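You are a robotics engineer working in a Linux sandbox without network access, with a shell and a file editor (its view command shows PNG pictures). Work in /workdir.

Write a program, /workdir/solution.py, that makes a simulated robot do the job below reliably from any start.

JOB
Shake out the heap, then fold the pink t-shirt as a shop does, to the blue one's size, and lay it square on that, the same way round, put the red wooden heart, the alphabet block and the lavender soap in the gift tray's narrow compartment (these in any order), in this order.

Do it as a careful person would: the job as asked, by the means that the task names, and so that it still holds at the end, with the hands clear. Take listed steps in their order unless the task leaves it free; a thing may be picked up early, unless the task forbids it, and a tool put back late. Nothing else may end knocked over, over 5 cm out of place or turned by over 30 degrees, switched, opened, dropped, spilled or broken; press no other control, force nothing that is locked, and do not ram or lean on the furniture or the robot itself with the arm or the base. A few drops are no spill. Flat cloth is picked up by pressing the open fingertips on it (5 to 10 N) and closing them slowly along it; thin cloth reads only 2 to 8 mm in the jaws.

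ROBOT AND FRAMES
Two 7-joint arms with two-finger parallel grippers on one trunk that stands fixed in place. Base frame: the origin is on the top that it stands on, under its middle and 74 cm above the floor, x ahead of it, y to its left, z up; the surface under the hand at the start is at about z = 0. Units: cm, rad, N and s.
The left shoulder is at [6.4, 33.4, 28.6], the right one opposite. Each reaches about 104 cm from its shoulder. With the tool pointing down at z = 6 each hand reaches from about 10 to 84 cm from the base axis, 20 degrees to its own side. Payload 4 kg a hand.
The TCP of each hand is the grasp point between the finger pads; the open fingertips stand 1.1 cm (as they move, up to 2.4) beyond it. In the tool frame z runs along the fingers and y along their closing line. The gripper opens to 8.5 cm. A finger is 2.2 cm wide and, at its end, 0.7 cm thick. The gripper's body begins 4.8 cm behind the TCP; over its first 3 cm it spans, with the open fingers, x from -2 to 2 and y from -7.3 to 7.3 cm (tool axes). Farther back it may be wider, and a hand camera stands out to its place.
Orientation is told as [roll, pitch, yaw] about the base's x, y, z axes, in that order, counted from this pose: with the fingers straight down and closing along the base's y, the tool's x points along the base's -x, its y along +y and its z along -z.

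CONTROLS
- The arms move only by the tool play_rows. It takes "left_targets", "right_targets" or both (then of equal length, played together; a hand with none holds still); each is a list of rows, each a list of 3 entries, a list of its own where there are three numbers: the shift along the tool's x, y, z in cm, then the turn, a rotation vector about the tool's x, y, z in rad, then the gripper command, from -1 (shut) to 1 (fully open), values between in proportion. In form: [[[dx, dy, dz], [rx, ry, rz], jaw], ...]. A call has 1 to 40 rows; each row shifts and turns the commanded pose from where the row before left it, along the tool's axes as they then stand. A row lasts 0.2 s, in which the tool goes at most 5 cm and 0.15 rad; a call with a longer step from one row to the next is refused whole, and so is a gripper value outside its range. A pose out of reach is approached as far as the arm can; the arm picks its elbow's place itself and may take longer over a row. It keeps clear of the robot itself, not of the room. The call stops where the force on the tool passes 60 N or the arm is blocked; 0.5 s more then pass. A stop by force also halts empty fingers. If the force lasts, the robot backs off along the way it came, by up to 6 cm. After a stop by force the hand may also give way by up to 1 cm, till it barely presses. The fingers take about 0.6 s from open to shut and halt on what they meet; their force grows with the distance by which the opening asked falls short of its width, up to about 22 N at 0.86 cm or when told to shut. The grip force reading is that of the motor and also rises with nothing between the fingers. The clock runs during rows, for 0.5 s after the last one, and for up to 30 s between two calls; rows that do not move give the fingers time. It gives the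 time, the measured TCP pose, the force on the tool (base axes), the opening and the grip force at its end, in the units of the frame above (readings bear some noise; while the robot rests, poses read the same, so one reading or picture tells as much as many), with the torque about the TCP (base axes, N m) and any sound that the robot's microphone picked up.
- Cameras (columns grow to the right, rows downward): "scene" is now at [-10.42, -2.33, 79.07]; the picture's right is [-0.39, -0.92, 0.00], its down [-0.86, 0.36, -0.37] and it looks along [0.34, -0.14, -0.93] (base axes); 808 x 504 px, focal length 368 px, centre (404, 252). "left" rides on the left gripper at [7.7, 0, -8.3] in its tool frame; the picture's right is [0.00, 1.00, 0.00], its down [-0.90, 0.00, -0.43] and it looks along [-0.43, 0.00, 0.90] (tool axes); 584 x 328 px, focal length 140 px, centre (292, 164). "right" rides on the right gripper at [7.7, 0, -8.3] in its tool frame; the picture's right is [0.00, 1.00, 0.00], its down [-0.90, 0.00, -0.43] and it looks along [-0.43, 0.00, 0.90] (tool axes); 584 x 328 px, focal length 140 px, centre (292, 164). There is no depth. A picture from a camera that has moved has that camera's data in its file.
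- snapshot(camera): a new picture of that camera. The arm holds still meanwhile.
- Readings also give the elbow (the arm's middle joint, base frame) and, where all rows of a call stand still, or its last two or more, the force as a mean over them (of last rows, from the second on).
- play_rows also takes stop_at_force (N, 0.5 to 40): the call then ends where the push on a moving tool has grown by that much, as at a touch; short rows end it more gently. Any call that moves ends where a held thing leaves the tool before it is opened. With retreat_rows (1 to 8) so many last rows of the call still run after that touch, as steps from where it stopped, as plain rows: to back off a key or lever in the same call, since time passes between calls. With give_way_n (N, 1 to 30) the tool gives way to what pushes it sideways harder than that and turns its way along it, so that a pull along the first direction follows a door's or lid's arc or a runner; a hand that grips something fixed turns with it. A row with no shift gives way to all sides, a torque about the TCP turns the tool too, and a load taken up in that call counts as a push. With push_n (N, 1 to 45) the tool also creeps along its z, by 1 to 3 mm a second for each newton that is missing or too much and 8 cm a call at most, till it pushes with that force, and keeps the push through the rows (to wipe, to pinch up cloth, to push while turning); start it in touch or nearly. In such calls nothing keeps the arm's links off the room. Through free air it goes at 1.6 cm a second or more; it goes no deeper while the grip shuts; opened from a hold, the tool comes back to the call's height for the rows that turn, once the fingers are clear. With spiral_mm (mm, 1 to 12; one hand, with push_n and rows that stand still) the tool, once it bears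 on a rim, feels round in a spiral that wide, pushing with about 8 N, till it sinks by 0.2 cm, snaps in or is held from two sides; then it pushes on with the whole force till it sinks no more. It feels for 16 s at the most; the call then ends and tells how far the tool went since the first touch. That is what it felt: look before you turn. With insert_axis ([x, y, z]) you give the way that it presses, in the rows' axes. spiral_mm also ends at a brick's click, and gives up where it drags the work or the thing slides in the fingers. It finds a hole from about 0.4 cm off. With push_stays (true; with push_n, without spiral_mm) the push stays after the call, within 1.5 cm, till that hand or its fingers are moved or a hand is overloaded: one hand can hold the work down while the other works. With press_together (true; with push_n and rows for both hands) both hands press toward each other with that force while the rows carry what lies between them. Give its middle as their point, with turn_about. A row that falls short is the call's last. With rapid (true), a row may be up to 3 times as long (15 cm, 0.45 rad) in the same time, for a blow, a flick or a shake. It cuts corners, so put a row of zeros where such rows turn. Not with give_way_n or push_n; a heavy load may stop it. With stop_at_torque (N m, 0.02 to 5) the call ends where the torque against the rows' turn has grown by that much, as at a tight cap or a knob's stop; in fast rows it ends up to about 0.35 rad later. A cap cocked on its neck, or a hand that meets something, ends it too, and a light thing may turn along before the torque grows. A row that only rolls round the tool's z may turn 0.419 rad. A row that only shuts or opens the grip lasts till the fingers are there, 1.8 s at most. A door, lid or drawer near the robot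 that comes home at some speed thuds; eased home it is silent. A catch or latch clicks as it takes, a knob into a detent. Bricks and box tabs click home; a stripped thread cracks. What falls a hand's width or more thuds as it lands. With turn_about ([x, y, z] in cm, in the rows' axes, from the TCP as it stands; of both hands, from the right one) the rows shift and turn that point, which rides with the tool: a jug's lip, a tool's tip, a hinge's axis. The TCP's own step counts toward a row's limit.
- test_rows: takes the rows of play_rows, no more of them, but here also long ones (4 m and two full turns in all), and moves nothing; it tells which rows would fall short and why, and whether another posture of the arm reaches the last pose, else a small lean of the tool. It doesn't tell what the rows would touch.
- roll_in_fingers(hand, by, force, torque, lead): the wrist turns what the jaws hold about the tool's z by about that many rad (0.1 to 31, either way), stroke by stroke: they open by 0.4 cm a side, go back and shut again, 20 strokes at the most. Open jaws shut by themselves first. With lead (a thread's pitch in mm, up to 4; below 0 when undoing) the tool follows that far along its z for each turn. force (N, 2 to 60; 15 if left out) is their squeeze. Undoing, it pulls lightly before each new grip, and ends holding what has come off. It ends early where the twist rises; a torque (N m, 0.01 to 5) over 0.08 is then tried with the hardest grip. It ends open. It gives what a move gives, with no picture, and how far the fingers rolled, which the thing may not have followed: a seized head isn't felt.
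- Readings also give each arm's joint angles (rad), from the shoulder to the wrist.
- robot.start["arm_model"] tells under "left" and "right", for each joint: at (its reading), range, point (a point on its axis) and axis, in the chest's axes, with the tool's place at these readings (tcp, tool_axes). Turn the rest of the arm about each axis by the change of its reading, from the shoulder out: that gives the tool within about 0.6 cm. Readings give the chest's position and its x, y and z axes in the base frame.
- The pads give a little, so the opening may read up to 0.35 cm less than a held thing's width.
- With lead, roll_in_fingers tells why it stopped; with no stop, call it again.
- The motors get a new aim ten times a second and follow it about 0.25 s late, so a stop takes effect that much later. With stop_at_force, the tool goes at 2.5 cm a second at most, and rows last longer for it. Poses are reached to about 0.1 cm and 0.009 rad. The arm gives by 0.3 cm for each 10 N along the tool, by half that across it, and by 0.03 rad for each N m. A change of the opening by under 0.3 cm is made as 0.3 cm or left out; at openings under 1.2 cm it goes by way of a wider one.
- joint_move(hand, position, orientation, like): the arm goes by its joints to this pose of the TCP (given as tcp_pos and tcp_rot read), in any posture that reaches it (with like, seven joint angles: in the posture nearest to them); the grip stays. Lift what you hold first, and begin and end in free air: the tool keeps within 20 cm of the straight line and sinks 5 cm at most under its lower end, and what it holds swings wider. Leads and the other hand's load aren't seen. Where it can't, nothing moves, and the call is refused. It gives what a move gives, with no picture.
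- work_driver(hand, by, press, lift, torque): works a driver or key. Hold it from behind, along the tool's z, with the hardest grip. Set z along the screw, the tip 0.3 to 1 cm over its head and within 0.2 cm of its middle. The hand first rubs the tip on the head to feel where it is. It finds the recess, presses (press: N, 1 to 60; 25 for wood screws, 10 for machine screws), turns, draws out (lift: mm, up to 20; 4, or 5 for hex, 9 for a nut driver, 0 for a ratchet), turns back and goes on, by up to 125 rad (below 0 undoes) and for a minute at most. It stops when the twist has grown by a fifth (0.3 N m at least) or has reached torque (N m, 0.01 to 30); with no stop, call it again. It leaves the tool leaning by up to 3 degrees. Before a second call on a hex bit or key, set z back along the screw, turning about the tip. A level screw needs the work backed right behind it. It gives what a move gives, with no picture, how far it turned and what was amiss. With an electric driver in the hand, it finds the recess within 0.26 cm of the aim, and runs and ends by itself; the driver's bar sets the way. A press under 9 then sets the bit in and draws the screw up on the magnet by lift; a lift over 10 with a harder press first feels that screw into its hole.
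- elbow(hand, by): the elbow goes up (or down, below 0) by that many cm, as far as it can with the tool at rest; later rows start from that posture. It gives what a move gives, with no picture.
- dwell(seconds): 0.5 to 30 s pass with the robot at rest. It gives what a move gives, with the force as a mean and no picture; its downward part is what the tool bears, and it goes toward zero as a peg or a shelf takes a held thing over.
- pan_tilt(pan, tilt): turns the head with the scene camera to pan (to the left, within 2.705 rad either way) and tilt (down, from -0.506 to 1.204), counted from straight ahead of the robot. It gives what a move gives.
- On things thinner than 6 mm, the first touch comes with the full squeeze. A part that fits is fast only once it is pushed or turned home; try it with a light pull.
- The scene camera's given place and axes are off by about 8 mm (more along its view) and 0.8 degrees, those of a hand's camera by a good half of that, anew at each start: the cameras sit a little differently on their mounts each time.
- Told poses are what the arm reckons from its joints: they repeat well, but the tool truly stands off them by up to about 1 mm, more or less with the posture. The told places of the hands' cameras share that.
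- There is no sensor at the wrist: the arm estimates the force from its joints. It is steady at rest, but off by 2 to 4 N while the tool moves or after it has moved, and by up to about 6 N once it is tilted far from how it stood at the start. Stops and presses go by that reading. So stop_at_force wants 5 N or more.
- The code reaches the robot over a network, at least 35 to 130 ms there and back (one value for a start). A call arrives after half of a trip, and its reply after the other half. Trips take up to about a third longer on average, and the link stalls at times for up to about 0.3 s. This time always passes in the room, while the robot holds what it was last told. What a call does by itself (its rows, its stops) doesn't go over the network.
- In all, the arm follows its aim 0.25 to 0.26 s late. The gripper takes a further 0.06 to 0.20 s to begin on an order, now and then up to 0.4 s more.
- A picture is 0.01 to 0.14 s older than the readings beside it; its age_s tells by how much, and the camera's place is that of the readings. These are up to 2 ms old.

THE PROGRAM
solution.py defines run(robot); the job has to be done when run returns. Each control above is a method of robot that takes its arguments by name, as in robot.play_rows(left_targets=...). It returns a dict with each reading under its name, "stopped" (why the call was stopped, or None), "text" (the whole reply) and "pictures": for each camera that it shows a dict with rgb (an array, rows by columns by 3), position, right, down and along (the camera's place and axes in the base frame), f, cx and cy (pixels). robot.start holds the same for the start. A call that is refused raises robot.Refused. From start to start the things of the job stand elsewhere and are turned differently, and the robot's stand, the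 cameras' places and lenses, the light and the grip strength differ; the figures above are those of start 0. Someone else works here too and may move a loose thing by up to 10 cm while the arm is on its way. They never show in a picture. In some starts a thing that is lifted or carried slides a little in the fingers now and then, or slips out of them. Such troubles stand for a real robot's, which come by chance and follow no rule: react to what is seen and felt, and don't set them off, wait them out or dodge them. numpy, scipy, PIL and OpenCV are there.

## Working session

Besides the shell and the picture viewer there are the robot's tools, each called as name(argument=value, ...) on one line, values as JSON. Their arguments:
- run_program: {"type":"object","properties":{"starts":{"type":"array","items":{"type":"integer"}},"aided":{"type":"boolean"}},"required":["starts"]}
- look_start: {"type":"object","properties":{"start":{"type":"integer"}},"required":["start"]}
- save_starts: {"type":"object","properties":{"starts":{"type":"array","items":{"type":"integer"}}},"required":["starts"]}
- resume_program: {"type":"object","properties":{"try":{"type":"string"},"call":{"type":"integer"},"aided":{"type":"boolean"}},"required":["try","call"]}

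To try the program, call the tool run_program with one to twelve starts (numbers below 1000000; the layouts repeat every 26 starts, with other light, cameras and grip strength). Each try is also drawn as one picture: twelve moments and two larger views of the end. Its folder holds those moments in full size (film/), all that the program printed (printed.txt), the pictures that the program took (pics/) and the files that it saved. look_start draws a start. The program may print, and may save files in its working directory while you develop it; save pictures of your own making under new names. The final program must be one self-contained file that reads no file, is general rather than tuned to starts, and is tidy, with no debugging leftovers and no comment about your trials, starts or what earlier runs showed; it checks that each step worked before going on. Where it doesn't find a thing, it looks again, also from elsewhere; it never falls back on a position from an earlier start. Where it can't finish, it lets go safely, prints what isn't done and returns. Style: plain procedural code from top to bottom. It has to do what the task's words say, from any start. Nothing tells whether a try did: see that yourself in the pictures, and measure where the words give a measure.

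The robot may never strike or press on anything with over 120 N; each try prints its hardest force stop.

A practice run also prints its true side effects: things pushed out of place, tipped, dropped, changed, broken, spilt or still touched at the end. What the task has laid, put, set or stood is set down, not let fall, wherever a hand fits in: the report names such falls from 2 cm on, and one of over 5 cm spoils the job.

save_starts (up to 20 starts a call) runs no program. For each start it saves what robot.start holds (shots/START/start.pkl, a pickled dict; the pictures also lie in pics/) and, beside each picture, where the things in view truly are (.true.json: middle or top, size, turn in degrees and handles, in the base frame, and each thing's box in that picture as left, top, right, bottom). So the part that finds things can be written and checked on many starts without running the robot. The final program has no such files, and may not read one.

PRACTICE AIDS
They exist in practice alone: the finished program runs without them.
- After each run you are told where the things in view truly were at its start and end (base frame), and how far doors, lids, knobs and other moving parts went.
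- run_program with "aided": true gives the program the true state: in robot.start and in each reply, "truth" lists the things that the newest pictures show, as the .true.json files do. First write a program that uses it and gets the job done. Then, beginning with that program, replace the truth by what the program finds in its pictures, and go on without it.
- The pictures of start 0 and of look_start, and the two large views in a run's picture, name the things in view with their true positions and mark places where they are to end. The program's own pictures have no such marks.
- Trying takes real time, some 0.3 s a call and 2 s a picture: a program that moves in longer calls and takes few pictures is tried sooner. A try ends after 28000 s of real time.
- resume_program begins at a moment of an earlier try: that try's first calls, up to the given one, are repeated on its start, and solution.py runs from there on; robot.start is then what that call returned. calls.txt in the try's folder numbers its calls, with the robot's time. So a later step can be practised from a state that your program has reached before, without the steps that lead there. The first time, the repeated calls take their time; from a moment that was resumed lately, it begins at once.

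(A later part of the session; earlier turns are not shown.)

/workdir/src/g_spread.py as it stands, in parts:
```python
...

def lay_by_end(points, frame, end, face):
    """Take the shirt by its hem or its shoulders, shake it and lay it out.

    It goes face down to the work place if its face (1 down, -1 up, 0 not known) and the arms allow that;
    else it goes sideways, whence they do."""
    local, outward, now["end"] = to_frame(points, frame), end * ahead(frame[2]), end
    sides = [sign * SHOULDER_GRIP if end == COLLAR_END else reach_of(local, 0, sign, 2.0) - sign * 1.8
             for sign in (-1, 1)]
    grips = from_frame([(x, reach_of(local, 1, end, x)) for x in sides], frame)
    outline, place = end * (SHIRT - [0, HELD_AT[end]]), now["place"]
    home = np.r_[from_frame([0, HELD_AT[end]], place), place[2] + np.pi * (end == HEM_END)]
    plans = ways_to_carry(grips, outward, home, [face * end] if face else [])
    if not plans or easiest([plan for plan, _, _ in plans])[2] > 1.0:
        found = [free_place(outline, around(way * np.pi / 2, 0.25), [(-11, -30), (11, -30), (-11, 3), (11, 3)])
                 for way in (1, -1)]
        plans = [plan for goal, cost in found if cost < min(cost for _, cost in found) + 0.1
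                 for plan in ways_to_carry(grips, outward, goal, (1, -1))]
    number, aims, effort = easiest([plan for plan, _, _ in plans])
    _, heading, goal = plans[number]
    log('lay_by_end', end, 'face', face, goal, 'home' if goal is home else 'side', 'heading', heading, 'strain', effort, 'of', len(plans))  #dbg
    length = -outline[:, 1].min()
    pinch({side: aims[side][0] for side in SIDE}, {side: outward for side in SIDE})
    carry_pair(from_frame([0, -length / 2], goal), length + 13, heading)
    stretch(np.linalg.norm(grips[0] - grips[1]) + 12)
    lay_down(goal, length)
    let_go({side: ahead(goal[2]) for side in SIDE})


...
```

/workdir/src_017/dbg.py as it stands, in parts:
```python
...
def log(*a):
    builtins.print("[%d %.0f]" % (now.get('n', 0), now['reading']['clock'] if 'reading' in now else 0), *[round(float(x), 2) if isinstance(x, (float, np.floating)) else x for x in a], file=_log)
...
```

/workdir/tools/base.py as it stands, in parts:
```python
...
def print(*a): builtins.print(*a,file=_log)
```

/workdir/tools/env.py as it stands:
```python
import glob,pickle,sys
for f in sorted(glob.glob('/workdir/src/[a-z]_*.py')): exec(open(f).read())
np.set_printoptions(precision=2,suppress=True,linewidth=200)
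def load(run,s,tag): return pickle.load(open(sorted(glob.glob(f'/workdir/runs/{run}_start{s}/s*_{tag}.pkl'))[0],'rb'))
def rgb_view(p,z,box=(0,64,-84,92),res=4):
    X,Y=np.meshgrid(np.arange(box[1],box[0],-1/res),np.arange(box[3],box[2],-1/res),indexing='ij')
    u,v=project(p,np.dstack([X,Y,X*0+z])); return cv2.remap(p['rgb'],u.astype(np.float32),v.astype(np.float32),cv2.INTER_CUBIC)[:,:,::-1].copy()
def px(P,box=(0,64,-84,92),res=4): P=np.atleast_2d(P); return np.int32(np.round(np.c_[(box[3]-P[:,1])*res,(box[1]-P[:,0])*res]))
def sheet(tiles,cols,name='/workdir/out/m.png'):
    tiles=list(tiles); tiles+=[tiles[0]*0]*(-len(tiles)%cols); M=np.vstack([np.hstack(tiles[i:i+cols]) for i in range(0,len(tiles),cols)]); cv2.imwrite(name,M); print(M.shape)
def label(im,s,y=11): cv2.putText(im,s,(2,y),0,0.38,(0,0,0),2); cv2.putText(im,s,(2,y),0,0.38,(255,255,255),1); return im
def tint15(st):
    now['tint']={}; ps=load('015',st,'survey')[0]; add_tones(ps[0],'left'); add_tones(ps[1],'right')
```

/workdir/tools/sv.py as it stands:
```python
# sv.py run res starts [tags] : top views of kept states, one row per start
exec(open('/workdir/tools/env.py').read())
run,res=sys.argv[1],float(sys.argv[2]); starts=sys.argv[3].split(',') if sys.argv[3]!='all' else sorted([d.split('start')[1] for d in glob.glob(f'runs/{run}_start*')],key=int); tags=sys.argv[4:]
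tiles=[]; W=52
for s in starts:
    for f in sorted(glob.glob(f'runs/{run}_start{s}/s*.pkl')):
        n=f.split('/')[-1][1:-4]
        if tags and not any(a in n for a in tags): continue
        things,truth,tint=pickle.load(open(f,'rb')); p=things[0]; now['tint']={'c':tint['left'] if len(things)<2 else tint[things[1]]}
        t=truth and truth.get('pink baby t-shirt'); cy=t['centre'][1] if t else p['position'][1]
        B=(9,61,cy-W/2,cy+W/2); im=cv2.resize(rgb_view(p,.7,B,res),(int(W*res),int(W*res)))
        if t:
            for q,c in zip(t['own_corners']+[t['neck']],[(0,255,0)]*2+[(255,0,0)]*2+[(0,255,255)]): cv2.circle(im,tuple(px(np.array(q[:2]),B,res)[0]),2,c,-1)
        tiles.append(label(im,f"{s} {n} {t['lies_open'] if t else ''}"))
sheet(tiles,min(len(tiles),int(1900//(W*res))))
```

run_program(starts=[26,27,28,31,34,36,39,40,41,42,43,48], aided=true)

```text
start 26: the program ran to its end; ended at 746 s after 382 calls; force stops 0; side effects: none; picture: runs/024_start26/film.png
truly, at the start (base frame, cm): pink baby t-shirt middle [16.9, -55.7, 3.4], its own corners (two of the hem, then the upper outer ends) [[21.4, -51.5, 0.2], [18.5, -53.4, 0.2], [8.5, -51.1, 0.6], [21.1, -64.6, 0.1]], the middle of its top edge [9.2, -60.6, 0.8], 23% lying open; red wooden heart middle [50.1, -32.4, 1.7], turned 88.0 degrees; gift tray's narrow compartment top [23.6, 22.1, 0.5], turned 91.0 degrees; alphabet block middle [42.4, -32.2, 2.6], turned 94.0 degrees; lavender soap middle [34.8, -32.0, 1.9], turned 83.0 degrees; small green board middle [42.4, -32.2, 0.4], turned 88.0 degrees
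truly, at the end (base frame, cm): pink baby t-shirt middle [35.8, -13.0, 0.7], its own corners (two of the hem, then the upper outer ends) [[19.1, -18.9, 1.0], [21.5, -8.4, 0.2], [40.9, 5.2, 1.2], [44.5, -15.9, 2.5]], the middle of its top edge [49.7, -12.6, 0.2], 68% lying open; red wooden heart middle [23.8, 16.4, 1.4], turned 1.0 degrees; gift tray's narrow compartment top [23.6, 22.1, 0.5], turned 91.0 degrees; alphabet block middle [23.2, 29.1, 2.3], turned 90.0 degrees; lavender soap middle [23.2, 22.6, 1.6], turned 1.0 degrees; folded blue baby t-shirt middle [39.7, 22.6, 3.5], turned 92.0 degrees; folded yellow baby t-shirt middle [39.1, 22.5, 1.5], turned 91.0 degrees; white gift tray middle [35.4, 22.3, 1.3], turned 91.0 degrees; small green board middle [42.3, -31.4, 0.4], turned 89.0 degrees
Not done: folding the pink shirt and laying it on the blue one (stopped in row 12 (right hand): the arm was blocked (hand on the other arm); the commanded pose is now the measured one)
clock 746

start 27: the program ran to its end; ended at 820 s after 414 calls; force stops 0; side effects: none; picture: runs/024_start27/film.png
truly, at the start (base frame, cm): pink baby t-shirt middle [29.6, 0.7, 3.4], its own corners (two of the hem, then the upper outer ends) [[25.7, 5.5, 0.2], [27.4, 2.4, 0.2], [24.5, -7.3, 0.6], [38.6, 4.4, 0.1]], the middle of its top edge [33.9, -7.3, 0.8], 23% lying open; red wooden heart middle [37.5, -19.0, 1.7], turned 86.0 degrees; gift tray's narrow compartment top [17.6, 36.6, 0.5], turned 94.0 degrees; alphabet block middle [29.8, -18.4, 2.6], turned 92.0 degrees; lavender soap middle [22.2, -17.9, 1.9], turned 81.0 degrees; small green board middle [29.8, -18.4, 0.4], turned 86.0 degrees
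truly, at the end (base frame, cm): pink baby t-shirt middle [31.6, -1.7, 1.2], its own corners (two of the hem, then the upper outer ends) [[37.9, 14.0, 0.8], [27.9, 14.4, 0.4], [38.6, -7.7, 1.5], [36.6, -11.7, 0.1]], the middle of its top edge [22.6, -12.9, 1.1], 56% lying open; red wooden heart middle [18.7, 30.3, 1.4], turned 7.0 degrees; gift tray's narrow compartment top [18.4, 36.7, 0.5], turned 93.0 degrees; alphabet block middle [19.3, 43.9, 2.3], turned -88.0 degrees; lavender soap middle [18.8, 37.4, 1.6], turned 174.0 degrees; folded blue baby t-shirt middle [34.4, 37.9, 3.5], turned 94.0 degrees; folded yellow baby t-shirt middle [33.8, 37.6, 1.5], turned 93.0 degrees; small green board middle [29.2, -18.1, 0.4], turned 86.0 degrees; white gift tray middle [30.2, 37.4, 1.3], turned 93.0 degrees
Not done: folding the pink shirt and laying it on the blue one (time ran out before the shirt lay flat)
clock 820

start 28: the program ran to its end; ended at 929 s after 479 calls; force stops 0; side effects: none; picture: runs/024_start28/film.png
truly, at the start (base frame, cm): pink baby t-shirt middle [28.6, -57.6, 3.4], its own corners (two of the hem, then the upper outer ends) [[34.3, -55.6, 0.2], [30.9, -56.2, 0.2], [22.6, -50.2, 0.6], [29.0, -67.5, 0.1]], the middle of its top edge [19.6, -59.1, 0.8], 23% lying open; red wooden heart middle [19.4, -37.3, 1.7], turned -84.0 degrees; gift tray's narrow compartment top [27.0, 14.0, 0.5], turned 104.0 degrees; alphabet block middle [27.1, -36.6, 2.6], turned -78.0 degrees; lavender soap middle [34.7, -35.8, 1.9], turned -89.0 degrees; folded blue baby t-shirt middle [42.6, 18.0, 3.5], turned 104.0 degrees; small green board middle [27.1, -36.6, 0.4], turned -84.0 degrees; folded yellow baby t-shirt middle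 [42.1, 17.3, 1.5], turned 103.0 degrees; white gift tray middle [38.5, 16.8, 1.3], turned 104.0 degrees
truly, at the end (base frame, cm): pink baby t-shirt middle [34.8, -20.2, 1.0], its own corners (two of the hem, then the upper outer ends) [[37.2, -30.1, 0.2], [32.1, -30.9, 0.4], [30.5, -9.1, 2.0], [36.1, -20.1, 0.1]], the middle of its top edge [37.8, -6.3, 0.9], 57% lying open; red wooden heart middle [28.6, 7.5, 1.4], turned 15.0 degrees; gift tray's narrow compartment top [27.0, 14.0, 0.5], turned 104.0 degrees; alphabet block middle [26.9, -36.5, 2.6], turned -79.0 degrees; lavender soap middle [27.2, 14.2, 1.6], turned 14.0 degrees; folded blue baby t-shirt middle [42.6, 18.0, 3.5], turned 104.0 degrees; folded yellow baby t-shirt middle [42.1, 17.3, 1.5], turned 103.0 degrees; white gift tray middle [38.5, 16.8, 1.3], turned 104.0 degrees; small green board middle [26.9, -36.5, 0.4], turned -85.0 degrees
Not done: folding the pink shirt and laying it on the blue one (time ran out before the shirt lay flat)
Not done: putting the block in the narrow compartment (the block is not where it was)
clock 929

start 31: the program ran to its end; ended at 984 s after 589 calls; force stops 0; side effects: none; picture: runs/024_start31/film.png
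truly, at the start (base frame, cm): pink baby t-shirt middle [36.3, 6.5, 3.0], its own corners (two of the hem, then the upper outer ends) [[37.8, 3.7, 0.1], [31.5, 1.2, 0.2], [28.6, 3.1, 0.1], [42.5, 11.8, 0.2]], the middle of its top edge [32.7, 5.3, 3.4], 22% lying open; red wooden heart middle [29.0, -21.1, 1.7], turned -84.0 degrees; gift tray's narrow compartment top [21.9, 39.2, 0.5], turned 107.0 degrees; alphabet block middle [36.7, -20.3, 2.6], turned -78.0 degrees; lavender soap middle [44.2, -19.5, 1.9], turned -89.0 degrees; small green board middle [36.7, -20.3, 0.4], turned -84.0 degrees
truly, at the end (base frame, cm): pink baby t-shirt middle [37.5, 2.3, 0.6], its own corners (two of the hem, then the upper outer ends) [[21.4, -12.0, 0.2], [20.7, 12.5, 0.5], [44.8, 21.7, 1.0], [44.2, -16.2, 1.4]], the middle of its top edge [43.2, 3.0, 0.7], 82% lying open; red wooden heart middle [24.1, 33.3, 1.4], turned -158.0 degrees; gift tray's narrow compartment top [21.9, 39.2, 0.5], turned 107.0 degrees; alphabet block middle [20.6, 46.0, 2.3], turned 18.0 degrees; lavender soap middle [44.3, -19.1, 1.9], turned -88.0 degrees; small green board middle [36.7, -20.0, 0.4], turned -83.0 degrees; folded blue baby t-shirt middle [37.2, 44.1, 3.5], turned 108.0 degrees; folded yellow baby t-shirt middle [36.8, 43.5, 1.5], turned 107.0 degrees; white gift tray middle [33.2, 42.7, 1.3], turned 107.0 degrees
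Not done: folding the pink shirt and laying it on the blue one (time ran out before the shirt lay flat)
Not done: putting the soap in the narrow compartment (the soap is not in sight)
clock 984

start 34: the program ran to its end; ended at 1046 s after 579 calls; force stops 0; side effects: none; picture: runs/024_start34/film.png
truly, at the start (base frame, cm): pink baby t-shirt middle [19.3, -21.9, 3.4], its own corners (two of the hem, then the upper outer ends) [[24.2, -18.2, 0.2], [21.1, -19.8, 0.2], [11.4, -16.4, 0.6], [22.6, -31.1, 0.1]], the middle of its top edge [11.1, -25.9, 0.8], 24% lying open; red wooden heart middle [47.0, -15.8, 1.7], turned 19.0 degrees; gift tray's narrow compartment top [26.7, 53.0, 0.5], turned 82.0 degrees; alphabet block middle [44.4, -8.4, 2.6], turned 25.0 degrees; lavender soap middle [41.9, -1.3, 1.9], turned 14.0 degrees; small green board middle [44.4, -8.4, 0.4], turned 19.0 degrees
truly, at the end (base frame, cm): pink baby t-shirt middle [33.0, 10.9, 0.7], its own corners (two of the hem, then the upper outer ends) [[47.8, -2.1, 1.3], [48.6, 21.2, 0.2], [23.9, 30.1, 1.3], [24.9, -9.0, 1.5]], the middle of its top edge [31.6, 11.0, 0.6], 70% lying open; red wooden heart middle [26.0, 46.1, 1.4], turned 11.0 degrees; gift tray's narrow compartment top [26.7, 53.0, 0.5], turned 82.0 degrees; alphabet block middle [27.6, 59.1, 2.3], turned 82.0 degrees; lavender soap middle [42.3, -0.9, 1.9], turned 14.0 degrees; small green board middle [44.9, -8.1, 0.4], turned 19.0 degrees; folded blue baby t-shirt middle [42.7, 51.0, 3.5], turned 82.0 degrees; folded yellow baby t-shirt middle [42.3, 51.6, 1.5], turned 82.0 degrees; white gift tray middle [38.4, 51.4, 1.3], turned 82.0 degrees
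Not done: folding the pink shirt and laying it on the blue one (time ran out before the shirt lay flat)
Not done: putting the soap in the narrow compartment (the soap is not in sight)
clock 1046

start 36: the program ran to its end; ended at 1200 s after 672 calls; force stops 0; side effects: gift tray was pushed out of place; picture: runs/024_start36/film.png
truly, at the start (base frame, cm): pink baby t-shirt middle [28.3, -46.7, 3.4], its own corners (two of the hem, then the upper outer ends) [[33.6, -43.7, 0.2], [30.4, -44.9, 0.2], [21.2, -40.3, 0.6], [30.4, -56.4, 0.1]], the middle of its top edge [19.7, -49.7, 0.8], 23% lying open; red wooden heart middle [33.8, -18.1, 1.7], turned 138.0 degrees; gift tray's narrow compartment top [22.1, 30.0, 0.5], turned 81.0 degrees; alphabet block middle [28.6, -23.8, 2.6], turned 144.0 degrees; lavender soap middle [23.5, -29.5, 1.9], turned 133.0 degrees; small green board middle [28.6, -23.8, 0.4], turned 138.0 degrees
truly, at the end (base frame, cm): pink baby t-shirt middle [40.7, -9.7, 1.3], its own corners (two of the hem, then the upper outer ends) [[44.4, -19.0, 0.2], [51.8, -13.2, 0.2], [37.6, -11.2, 1.6], [42.9, -6.8, 0.9]], the middle of its top edge [48.5, -11.7, 0.1], 29% lying open; red wooden heart middle [33.5, -19.1, 1.7], turned 137.0 degrees; gift tray's narrow compartment top [31.0, 48.4, 0.5], turned 51.0 degrees; alphabet block middle [24.5, 35.7, 1.8], turned 80.0 degrees; lavender soap middle [23.0, -30.2, 1.9], turned 132.0 degrees; folded blue baby t-shirt middle [43.7, 38.4, 3.5], turned 52.0 degrees; folded yellow baby t-shirt middle [43.5, 38.3, 1.5], turned 51.0 degrees; small green board middle [28.2, -24.6, 0.4], turned 137.0 degrees; white gift tray middle [40.2, 41.0, 1.3], turned 51.0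 degrees
Not done: folding the pink shirt and laying it on the blue one (the cloth's edge is not where it was)
Not done: putting the soap in the narrow compartment (the tray is not in sight)
Not done: putting the heart in the narrow compartment (the tray is not in sight)
clock 1200

start 39: the program ran to its end; ended at 817 s after 421 calls; force stops 0; side effects: none; picture: runs/024_start39/film.png
truly, at the start (base frame, cm): pink baby t-shirt middle [23.9, -51.8, 3.4], its own corners (two of the hem, then the upper outer ends) [[29.7, -49.7, 0.2], [26.3, -50.4, 0.2], [17.9, -44.4, 0.6], [24.5, -61.7, 0.1]], the middle of its top edge [15.0, -53.4, 0.8], 23% lying open; red wooden heart middle [36.0, -25.7, 1.7], turned -162.0 degrees; gift tray's narrow compartment top [26.8, 16.3, 0.5], turned 97.0 degrees; alphabet block middle [38.4, -33.1, 2.6], turned -156.0 degrees; lavender soap middle [40.8, -40.3, 1.9], turned -167.0 degrees; small green board middle [38.4, -33.1, 0.4], turned -162.0 degrees; folded blue baby t-shirt middle [42.7, 18.4, 3.5], turned 97.0 degrees; folded yellow baby t-shirt middle [42.1, 17.9, 1.5], turned 97.0 degrees; white gift tray middle [38.5, 17.7, 1.3], turned 97.0 degrees
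truly, at the end (base frame, cm): pink baby t-shirt middle [36.2, -15.7, 0.9], its own corners (two of the hem, then the upper outer ends) [[22.6, -30.5, 0.3], [20.4, -6.7, 0.5], [45.9, 0.9, 0.8], [36.2, -26.4, 2.2]], the middle of its top edge [51.3, -16.8, 1.5], 71% lying open; red wooden heart middle [28.2, 9.4, 1.4], turned 41.0 degrees; gift tray's narrow compartment top [26.8, 16.3, 0.5], turned 97.0 degrees; alphabet block middle [25.9, 22.8, 2.3], turned -173.0 degrees; lavender soap middle [26.7, 16.4, 1.6], turned -173.0 degrees; folded blue baby t-shirt middle [42.7, 18.4, 3.5], turned 97.0 degrees; folded yellow baby t-shirt middle [42.1, 17.9, 1.5], turned 97.0 degrees; white gift tray middle [38.5, 17.7, 1.3], turned 97.0 degrees; small green board middle [38.3, -32.8, 0.4], turned -161.0 degrees
Not done: folding the pink shirt and laying it on the blue one (time ran out before the shirt lay flat)
clock 817

start 40: the program ran to its end; ended at 773 s after 407 calls; force stops 0; side effects: none; picture: runs/024_start40/film.png
truly, at the start (base frame, cm): pink baby t-shirt middle [28.0, -30.2, 3.4], its own corners (two of the hem, then the upper outer ends) [[33.1, -26.7, 0.2], [29.9, -28.1, 0.2], [20.4, -24.4, 0.6], [30.9, -39.5, 0.1]], the middle of its top edge [19.7, -33.9, 0.8], 23% lying open; red wooden heart middle [34.6, -9.9, 1.7], turned 98.0 degrees; gift tray's narrow compartment top [26.3, 48.5, 0.5], turned 112.0 degrees; alphabet block middle [26.9, -10.9, 2.6], turned 104.0 degrees; lavender soap middle [19.4, -11.9, 1.9], turned 93.0 degrees; small green board middle [26.9, -10.9, 0.4], turned 98.0 degrees
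truly, at the end (base frame, cm): pink baby t-shirt middle [35.7, 7.5, 0.4], its own corners (two of the hem, then the upper outer ends) [[18.9, -6.3, 1.1], [17.6, 17.8, 0.2], [41.8, 27.7, 1.0], [43.9, -11.6, 0.9]], the middle of its top edge [50.6, 8.7, 0.2], 95% lying open; red wooden heart middle [28.8, 42.4, 1.4], turned -151.0 degrees; gift tray's narrow compartment top [26.3, 48.5, 0.5], turned 112.0 degrees; alphabet block middle [23.8, 54.1, 2.3], turned -158.0 degrees; lavender soap middle [26.5, 48.3, 1.6], turned -158.0 degrees; small green board middle [27.0, -11.7, 0.4], turned 98.0 degrees; folded blue baby t-shirt middle [41.2, 54.6, 3.5], turned 112.0 degrees
Not done: folding the pink shirt and laying it on the blue one (time ran out before the shirt lay flat)
clock 773

start 41: the program ran to its end; ended at 736 s after 371 calls; force stops 0; side effects: none; picture: runs/024_start41/film.png
truly, at the start (base frame, cm): pink baby t-shirt middle [29.4, -29.3, 3.4], its own corners (two of the hem, then the upper outer ends) [[34.4, -25.7, 0.2], [31.3, -27.2, 0.2], [21.6, -23.7, 0.6], [32.5, -38.6, 0.1]], the middle of its top edge [21.2, -33.2, 0.8], 24% lying open; red wooden heart middle [44.7, -0.1, 1.7], turned 89.0 degrees; gift tray's narrow compartment top [25.1, 59.3, 0.5], turned 84.0 degrees; alphabet block middle [36.9, 0.0, 2.6], turned 95.0 degrees; lavender soap middle [29.3, 0.1, 1.9], turned 84.0 degrees; small green board middle [36.9, 0.0, 0.4], turned 89.0 degrees
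truly, at the end (base frame, cm): pink baby t-shirt middle [36.2, 19.7, 0.7], its own corners (two of the hem, then the upper outer ends) [[18.2, 15.0, 1.9], [19.4, 31.4, 0.2], [46.0, 29.8, 0.7], [41.6, 15.2, 1.7]], the middle of its top edge [51.6, 17.3, 0.2], 70% lying open; red wooden heart middle [24.3, 52.9, 1.4], turned 176.0 degrees; gift tray's narrow compartment top [25.1, 59.3, 0.5], turned 84.0 degrees; alphabet block middle [25.2, 65.6, 2.3], turned 174.0 degrees; lavender soap middle [25.1, 59.3, 1.6], turned 174.0 degrees; small green board middle [37.1, -0.1, 0.4], turned 90.0 degrees
Not done: folding the pink shirt and laying it on the blue one (a pinch took no cloth)
clock 736

start 42: the program ran to its end; ended at 1157 s after 794 calls; force stops 0; side effects: red wooden heart was let fall 3 cm into its place; picture: runs/024_start42/film.png
truly, at the start (base frame, cm): pink baby t-shirt middle [15.8, -45.4, 3.4], its own corners (two of the hem, then the upper outer ends) [[18.8, -40.1, 0.2], [16.6, -42.8, 0.2], [6.4, -43.7, 0.6], [22.6, -52.5, 0.1]], the middle of its top edge [10.0, -52.5, 0.8], 23% lying open; red wooden heart middle [47.0, -26.1, 1.7], turned 55.0 degrees; gift tray's narrow compartment top [26.0, 23.9, 0.5], turned 98.0 degrees; alphabet block middle [40.7, -21.7, 2.6], turned 61.0 degrees; lavender soap middle [34.4, -17.3, 1.9], turned 50.0 degrees; small green board middle [40.7, -21.7, 0.4], turned 55.0 degrees; folded blue baby t-shirt middle [42.0, 26.2, 3.5], turned 98.0 degrees
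truly, at the end (base frame, cm): pink baby t-shirt middle [41.1, -8.5, 1.0], its own corners (two of the hem, then the upper outer ends) [[26.6, 4.9, 0.2], [29.0, -9.5, 0.6], [47.8, -25.5, 0.9], [48.6, 8.5, 0.8]], the middle of its top edge [42.2, -12.1, 1.1], 58% lying open; red wooden heart middle [28.6, 18.3, 1.4], turned 74.0 degrees; gift tray's narrow compartment top [26.0, 23.9, 0.5], turned 98.0 degrees; alphabet block middle [25.1, 30.1, 2.3], turned 8.0 degrees; lavender soap middle [31.4, -16.2, 1.9], turned 50.0 degrees; folded blue baby t-shirt middle [42.0, 26.2, 3.5], turned 98.0 degrees; folded yellow baby t-shirt middle [41.4, 25.6, 1.5], turned 97.0 degrees; white gift tray middle [37.7, 25.5, 1.3], turned 98.0 degrees; small green board middle [38.1, -20.4, 0.4], turned 55.0 degrees
Not done: folding the pink shirt and laying it on the blue one (time ran out before the shirt lay flat)
Not done: putting the board back (the board is not in sight)
Not done: putting the board back (the board is not in sight)
Not done: putting the soap in the narrow compartment (the soap is not where it was)
clock 1156

start 43: the program ran to its end; ended at 512 s after 253 calls; force stops 0; side effects: none; picture: runs/024_start43/film.png
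truly, at the start (base frame, cm): pink baby t-shirt middle [34.6, 5.7, 3.4], its own corners (two of the hem, then the upper outer ends) [[30.7, 10.4, 0.2], [32.4, 7.4, 0.2], [29.5, -2.3, 0.6], [43.6, 9.4, 0.1]], the middle of its top edge [38.9, -2.3, 0.8], 23% lying open; red wooden heart middle [40.9, -12.0, 1.7], turned 120.0 degrees; gift tray's narrow compartment top [23.9, 33.2, 0.5], turned 107.0 degrees; alphabet block middle [34.2, -15.9, 2.6], turned 126.0 degrees; lavender soap middle [27.6, -19.7, 1.9], turned 115.0 degrees; small green board middle [34.2, -15.9, 0.4], turned 120.0 degrees
truly, at the end (base frame, cm): pink baby t-shirt middle [41.9, 38.2, 6.0], its own corners (two of the hem, then the upper outer ends) [[36.0, 32.2, 6.8], [33.6, 40.3, 5.4], [39.6, 35.4, 6.0], [38.4, 40.4, 6.6]], the middle of its top edge [34.0, 36.1, 5.0], 27% lying open; red wooden heart middle [25.8, 27.2, 1.4], turned 47.0 degrees; gift tray's narrow compartment top [23.9, 33.2, 0.5], turned 107.0 degrees; alphabet block middle [22.0, 39.6, 2.3], turned 107.0 degrees; lavender soap middle [23.8, 33.6, 1.6], turned 17.0 degrees; folded blue baby t-shirt middle [39.3, 38.1, 3.5], turned 107.0 degrees; folded yellow baby t-shirt middle [38.9, 37.4, 1.5], turned 106.0 degrees; small green board middle [34.3, -15.2, 0.4], turned 119.0 degrees; white gift tray middle [35.2, 36.7, 1.3], turned 107.0 degrees
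clock 512

start 48: the program ran to its end; ended at 807 s after 432 calls; force stops 1, the hardest at 60 N; side effects: none; picture: runs/024_start48/film.png
truly, at the start (base frame, cm): pink baby t-shirt middle [15.8, -57.4, 3.4], its own corners (two of the hem, then the upper outer ends) [[19.3, -52.4, 0.2], [16.9, -54.8, 0.2], [6.6, -54.6, 0.6], [21.8, -65.2, 0.1]], the middle of its top edge [9.3, -63.8, 0.8], 23% lying open; red wooden heart middle [48.0, -46.3, 1.7], turned 0.0 degrees; gift tray's narrow compartment top [23.9, 22.8, 0.5], turned 106.0 degrees; alphabet block middle [48.0, -38.5, 2.6], turned 6.0 degrees; lavender soap middle [48.1, -30.9, 1.9], turned -5.0 degrees; small green board middle [48.0, -38.5, 0.4], turned 0.0 degrees; folded blue baby t-shirt middle [39.3, 27.5, 3.5], turned 107.0 degrees
truly, at the end (base frame, cm): pink baby t-shirt middle [30.0, -8.2, 0.9], its own corners (two of the hem, then the upper outer ends) [[33.5, -1.3, 1.3], [20.4, 7.0, 1.1], [43.6, 1.8, 0.6], [22.0, -26.1, 0.9]], the middle of its top edge [39.0, -18.9, 1.5], 56% lying open; red wooden heart middle [25.4, 17.4, 1.4], turned 16.0 degrees; gift tray's narrow compartment top [23.6, 23.6, 0.5], turned 105.0 degrees; alphabet block middle [21.9, 29.7, 2.3], turned 15.0 degrees; lavender soap middle [23.7, 23.6, 1.6], turned 15.0 degrees; folded blue baby t-shirt middle [39.1, 27.8, 3.5], turned 105.0 degrees; folded yellow baby t-shirt middle [38.6, 27.2, 1.5], turned 104.0 degrees; white gift tray middle [35.0, 26.6, 1.3], turned 105.0 degrees; small green board middle [48.3, -38.5, 0.4], turned 0.0 degrees
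Not done: folding the pink shirt and laying it on the blue one (time ran out before the shirt lay flat)
clock 807
```

```bash
cd /workdir; cat > tools/lg.py <<'E'
# lg.py run [starts] : one compact line per event of the shirt's part
import sys,glob,re
run=sys.argv[1]; starts=sys.argv[2].split(',') if len(sys.argv)>2 else sorted([d.split('start')[1] for d in glob.glob(f'/workdir/runs/{run}_start*')],key=int)
for s in starts:
    out=[]
    for l in open(f'/workdir/runs/{run}_start{s}/log.txt'):
        m=re.match(r'\[(\d+) (\d+)\] (.*)',l.strip())
        if not m: continue
        n,t,r=m.groups(); w=r.split()
        if w[0]=='STATE': out.append(f"\n {n}@{t} a{w[2]} b{w[4]} h{w[6]} f{w[8]}")
        elif w[0]=='ready?': out.append(f"r{w[4]} sl{float(w[6]):.0f},{float(w[7]):.0f}")
        elif w[0]=='lay_by_end': out.append(('HEM' if w[1]=='-1' else 'SHO')+('>home' if 'home' in r else '>side')+' s'+w[w.index('strain')+1])
        elif w[0]=='rope': out.append('rope'+w[1][0]+str(int(float(w[-1]))))
        elif w[0]=='span': out.append('sp%.0f'%float(w[1]))
        elif w[0]=='CORNERS': out.append('C'+w[2])
        elif w[0]=='FOLDED': out.append('FOLDED'+r[r.index(']')+1:].replace('open','o'))
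        elif w[0]=='STACKED': out.append(r[:r.index('{')] if '{' in r else r)
        elif w[0]=='TROUBLE' and ('folding' in r or 'shaking' in r or 'making' in r): out.append(f'!!{n} '+re.sub(r'stopped in row \d+ |; the comm.*|\(the readings.*','',r[25:]))
        elif w[0]=='RECOVER': out.append('!!RECOVER')
    print('==',s,' '.join(out))
E
python3 tools/lg.py 024
```

```text
== 26 roper14 
 32@80 a277 b2.27 h1.49 f1 roper16 ropel36 sp38 C0.42 
 83@183 a877 b0.46 h0.40 f1 r6.63 sl-20,19 HEM>side s0.16 sp24 
 100@215 a869 b0.67 h0.38 f1 r3.97 sl-17,16 SHO>home s0.36 !!103 the cloth's edge is not where it was 
 109@226 a870 b0.68 h0.38 f1 r3.99 sl-17,16 HEM>home s0.29 sp23 
 125@258 a903 b0.51 h0.32 f1 r3.0 sl-18,18 !!138 the cloth's edge is not where it was 
 144@288 a671 b1.31 h0.93 f1 roper36 sp40 C1.18 !!179 the cloth's edge is not where it was 
 188@367 a499 b2.02 h1.15 f1 roper21 ropel19 roper40 sp42 C0.25 
 259@510 a910 b0.34 h0.26 f1 r4.32 sl-21,20 SHO>side s0.26 sp25 
 276@541 a909 b0.54 h0.29 f-1 HEM>home s0.19 !!279 the cloth's edge is not where it was 
 285@552 a910 b0.53 h0.29 f-1 SHO>home s0.44 sp26 
 303@585 a868 b0.81 h0.78 f1 r4.52 sl-22,16 !!314 (right hand): the arm was blocked (hand on the other arm)
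== 27 ropel14 
 42@100 a181 b2.39 h1.90 f1 ropel14 roper31 sp30 ropel33 sp35 C0.74 sp29 
 129@281 a727 b1.14 h0.89 f1 ropel37 sp42 C1.10 sp29 
 181@380 a780 b0.70 h0.65 f1 r3.73 sl-14,13 SHO>home s0.44 sp25 
 198@415 a861 b0.61 h0.50 f1 r3.07 sl-16,19 FOLDED [16.7 34. ] 0.88 o 0.51 top 4.8 !!218 a fold came out askew 
 224@459 a509 b1.74 h1.16 f1 roper34 sp35 C0.98 sp38 
 277@557 a455 b1.91 h1.02 f1 ropel35 sp39 C0.77 sp33 !!324 time ran out before the shirt lay flat
== 28 roper18 
 32@74 a213 b2.31 h1.61 f1 roper15 ropel17 !!66 the cloth's edge is not where it was 
 72@154 a188 b2.30 h1.68 f1 roper14 ropel24 sp32 roper39 sp39 C1.00 sp23 
 162@318 a550 b1.73 h0.55 f1 HEM>side s0.35 sp24 
 179@352 a580 b1.71 h0.47 f1 HEM>side s0.42 sp34 
 212@404 a574 b1.69 h0.47 f1 HEM>side s0.39 sp25 
 230@445 a637 b1.37 h0.48 f1 HEM>side s0.41 sp25 
 247@479 a646 b1.26 h0.29 f1 HEM>side s0.38 sp26 
 270@520 a648 b1.30 h0.38 f1 HEM>side s0.38 sp25 
 287@555 a619 b1.46 h0.34 f1 HEM>side s0.41 sp25 
 304@588 a622 b1.47 h0.35 f1 HEM>side s0.35 sp23 !!318 time ran out before the shirt lay flat
== 31 ropel14 
 32@67 a229 b2.36 h1.78 f1 ropel14 roper36 sp42 C1.02 !!81 a hand fell short by 11 cm 
 90@176 a547 b1.71 h0.98 f1 roper28 sp33 !!123 (left hand): the held thing left the tool 
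 129@242 a232 b2.32 h1.71 f1 ropel17 roper40 sp43 C0.24 
 179@331 a912 b0.37 h0.25 f-1 HEM>home s0.1 sp25 
 196@362 a851 b0.65 h0.26 f1 r4.08 sl-18,16 SHO>home s0.43 sp26 
 214@398 a861 b0.56 h0.24 f1 r3.68 sl-20,18 !!226 the cloth's edge is not where it was 
 232@428 a687 b1.20 h1.15 f1 roper37 sp42 C0.84 sp38 
 286@526 a649 b1.68 h0.31 f1 HEM>side s0.16 sp24 
 303@557 a885 b0.41 h0.29 f-1 SHO>home s0.46 sp25 !!318 time ran out before the shirt lay flat
== 34 roper16 
 42@94 a217 b2.33 h1.68 f1 ropel31 roper35 sp41 C0.90 sp29 
 113@233 a423 b1.82 h0.53 f1 HEM>side s0.17 sp36 
 142@278 a565 b1.66 h0.57 f1 ropel24 roper39 sp37 C0.84 sp35 
 207@398 a602 b1.48 h1.05 f1 roper40 sp35 C1.03 sp13 
 257@493 a461 b1.91 h1.14 f1 roper40 sp35 C0.82 sp34 
 307@588 a634 b1.47 h0.95 f1 roper40 sp42 C1.07 sp36 !!356 time ran out before the shirt lay flat
== 36 roper17 
 42@101 a215 b2.35 h1.79 f1 roper14 ropel32 sp38 C0.93 !!94 the cloth's edge is not where it was 
 103@212 a326 b2.04 h0.95 f1 roper40 sp30 ropel37 sp35 C0.32 
 159@324 a765 b1.50 h0.26 f1 HEM>side s0.16 sp26 
 177@359 a850 b0.78 h0.45 f-1 SHO>home s0.35 sp26 
 195@395 a834 b1.18 h1.13 f1 !!207 a pinch took no cloth 
 213@422 a837 b1.16 h1.10 f1 ropel14 roper40 sp43 C0.26 
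 266@532 a882 b0.53 h0.24 f1 r4.2 sl-21,19 HEM>side s0.18 sp36 
 295@576 a908 b0.65 h0.29 f1 r2.81 sl-15,17 SHO>home s0.35 sp25 
 312@611 a937 b0.57 h0.25 f1 r3.01 sl-18,20 FOLDED [15.1 34.6] 0.94 o 0.50 top 3.9 FOLDED [16.  18.8] 0.92 o 0.28 top 3.7 !!346 the cloth's edge is not where it was
== 39 roper15 
 44@89 a213 b2.33 h1.72 f1 roper14 ropel29 !!76 the cloth's edge is not where it was 
 83@172 a309 b1.97 h0.82 f1 roper19 ropel21 !!123 (right hand): the held thing left the tool ropel24 
 134@278 a319 b1.88 h0.77 f1 roper29 ropel30 !!162 the cloth's edge is not where it was 
 169@357 a397 b1.86 h0.53 f1 roper25 ropel40 sp42 C0.23 
 223@457 a707 b1.52 h0.29 f1 HEM>side s0.2 sp25 
 240@489 a821 b0.57 h0.50 f-1 SHO>home s0.37 sp27 
 258@522 a837 b0.78 h0.41 f1 r5.13 sl-20,17 HEM>home s0.3 !!270 a pinch took no cloth 
 276@548 a839 b0.76 h0.27 f1 r5.01 sl-20,17 SHO>home s0.36 sp25 
 293@582 a860 b0.57 h0.37 f1 r4.7 sl-20,19 HEM>home s0.3 !!305 a pinch took no cloth 
 311@608 a861 b0.55 h0.33 f1 r4.53 sl-21,18 SHO>home s0.36 sp25 !!326 time ran out before the shirt lay flat
== 40 roper18 
 34@81 a240 b2.27 h1.56 f1 ropel14 roper31 sp34 C1.25 sp32 
 104@207 a352 b1.93 h0.78 f1 ropel40 sp38 C1.14 sp28 
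 160@304 a499 b1.86 h1.28 f1 roper37 sp36 C1.11 sp24 
 212@404 a660 b1.40 h0.56 f1 HEM>side s0.25 !!214 the cloth's edge is not where it was 
 220@416 a660 b1.40 h0.54 f1 HEM>side s0.25 !!222 the cloth's edge is not where it was 
 228@428 a660 b1.40 h0.55 f1 ropel17 roper36 sp41 C0.99 sp39 
 298@559 a662 b1.56 h0.27 f1 HEM>side s0.16 sp31 
 322@597 a843 b0.35 h0.23 f-1 SHO>home s0.38 sp28 !!339 time ran out before the shirt lay flat
== 41 roper15 
 32@76 a237 b2.35 h1.66 f1 ropel14 roper34 sp36 C0.99 sp31 
 99@213 a595 b1.49 h0.74 f1 roper40 sp37 C0.38 
 136@281 a842 b0.65 h0.47 f1 r7.66 sl-18,20 HEM>side s0.21 sp25 
 154@317 a907 b0.39 h0.21 f-1 SHO>home s0.37 sp25 
 171@351 a855 b1.01 h1.08 f1 roper40 sp37 C0.98 sp28 
 228@450 a762 b0.51 h0.33 f1 r8.6 sl-11,16 HEM>home s0.3 sp26 
 246@486 a865 b0.37 h0.21 f-1 SHO>side s0.18 sp26 
 264@519 a896 b0.41 h0.40 f1 r3.51 sl-19,20 HEM>home s0.21 sp24 
 281@555 a853 b0.30 h0.23 f1 r3.05 sl-16,15 !!303 a pinch took no cloth
== 42 roper20 
 44@93 a187 b2.29 h1.60 f1 roper14 ropel14 roper28 sp34 C0.88 sp30 
 126@260 a748 b0.76 h0.29 f1 r7.16 sl-12,15 HEM>home s0.16 sp24 
 142@292 a830 b0.46 h0.29 f1 r3.25 sl-17,17 !!155 the cloth's edge is not where it was 
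 161@323 a627 b1.47 h1.06 f1 roper32 ropel36 sp42 C0.97 !!224 a pinch took no cloth 
 233@442 a492 b1.95 h1.02 f1 roper25 ropel16 roper30 sp42 C0.95 sp36 !!322 time ran out before the shirt lay flat
== 43 ropel14 
 42@85 a169 b2.38 h1.83 f1 ropel14 roper39 sp42 C0.25 
 92@193 a830 b0.80 h0.23 f-1 HEM>side s0.18 !!94 the cloth's edge is not where it was 
 100@206 a833 b0.78 h0.21 f-1 SHO>side s0.17 sp26 
 118@238 a894 b0.42 h0.27 f-1 HEM>home s0.08 sp25 
 135@272 a892 b0.40 h0.22 f1 r3.13 sl-16,19 FOLDED [14.8 34. ] 0.95 o 0.51 top 4.0 FOLDED [14.8 17. ] 0.94 o 0.26 top 4.5 STACKED beyond [ 0.2  1.5 -0.4 -1.7] fill 0.88 
== 48 roper27 
 34@80 a252 b2.25 h1.43 f1 roper28 ropel37 !!62 the cloth's edge is not where it was 
 69@154 a359 b2.04 h1.15 f1 ropel40 sp43 C0.31 
 105@216 a860 b0.42 h0.34 f-1 HEM>home s0.16 sp24 
 122@248 a802 b0.69 h0.44 f1 r5.94 sl-15,17 SHO>home s0.33 sp29 
 142@282 a858 b0.82 h0.26 f1 r2.96 sl-20,20 HEM>home s0.27 !!154 a pinch took no cloth 
 160@308 a858 b0.82 h0.30 f1 r3.37 sl-20,19 SHO>home s0.33 sp25 
 177@337 a867 b0.76 h0.26 f1 r3.37 sl-20,20 HEM>home s0.26 !!194 (right hand): the force on the tool passed its limit at 60 N  ropel32 
 205@384 a358 b2.05 h1.13 f1 ropel35 sp38 C0.57 sp37 
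 255@472 a590 b1.59 h1.12 f1 ropel35 sp41 C1.01 sp38 
 313@569 a542 b1.81 h1.17 f1 roper40 sp35 C1.27 sp37 !!364 time ran out before the shirt lay flat
```

```bash
cd /workdir; python3 tools/sv.py 024 3.0 26,27,28,31,34,36 down rope; cp out/m.png out/m1.png; python3 tools/sv.py 024 3.0 39,40,41,42,43,48 down rope
```

```text
(1560, 1872, 3)
(1560, 1872, 3)
```

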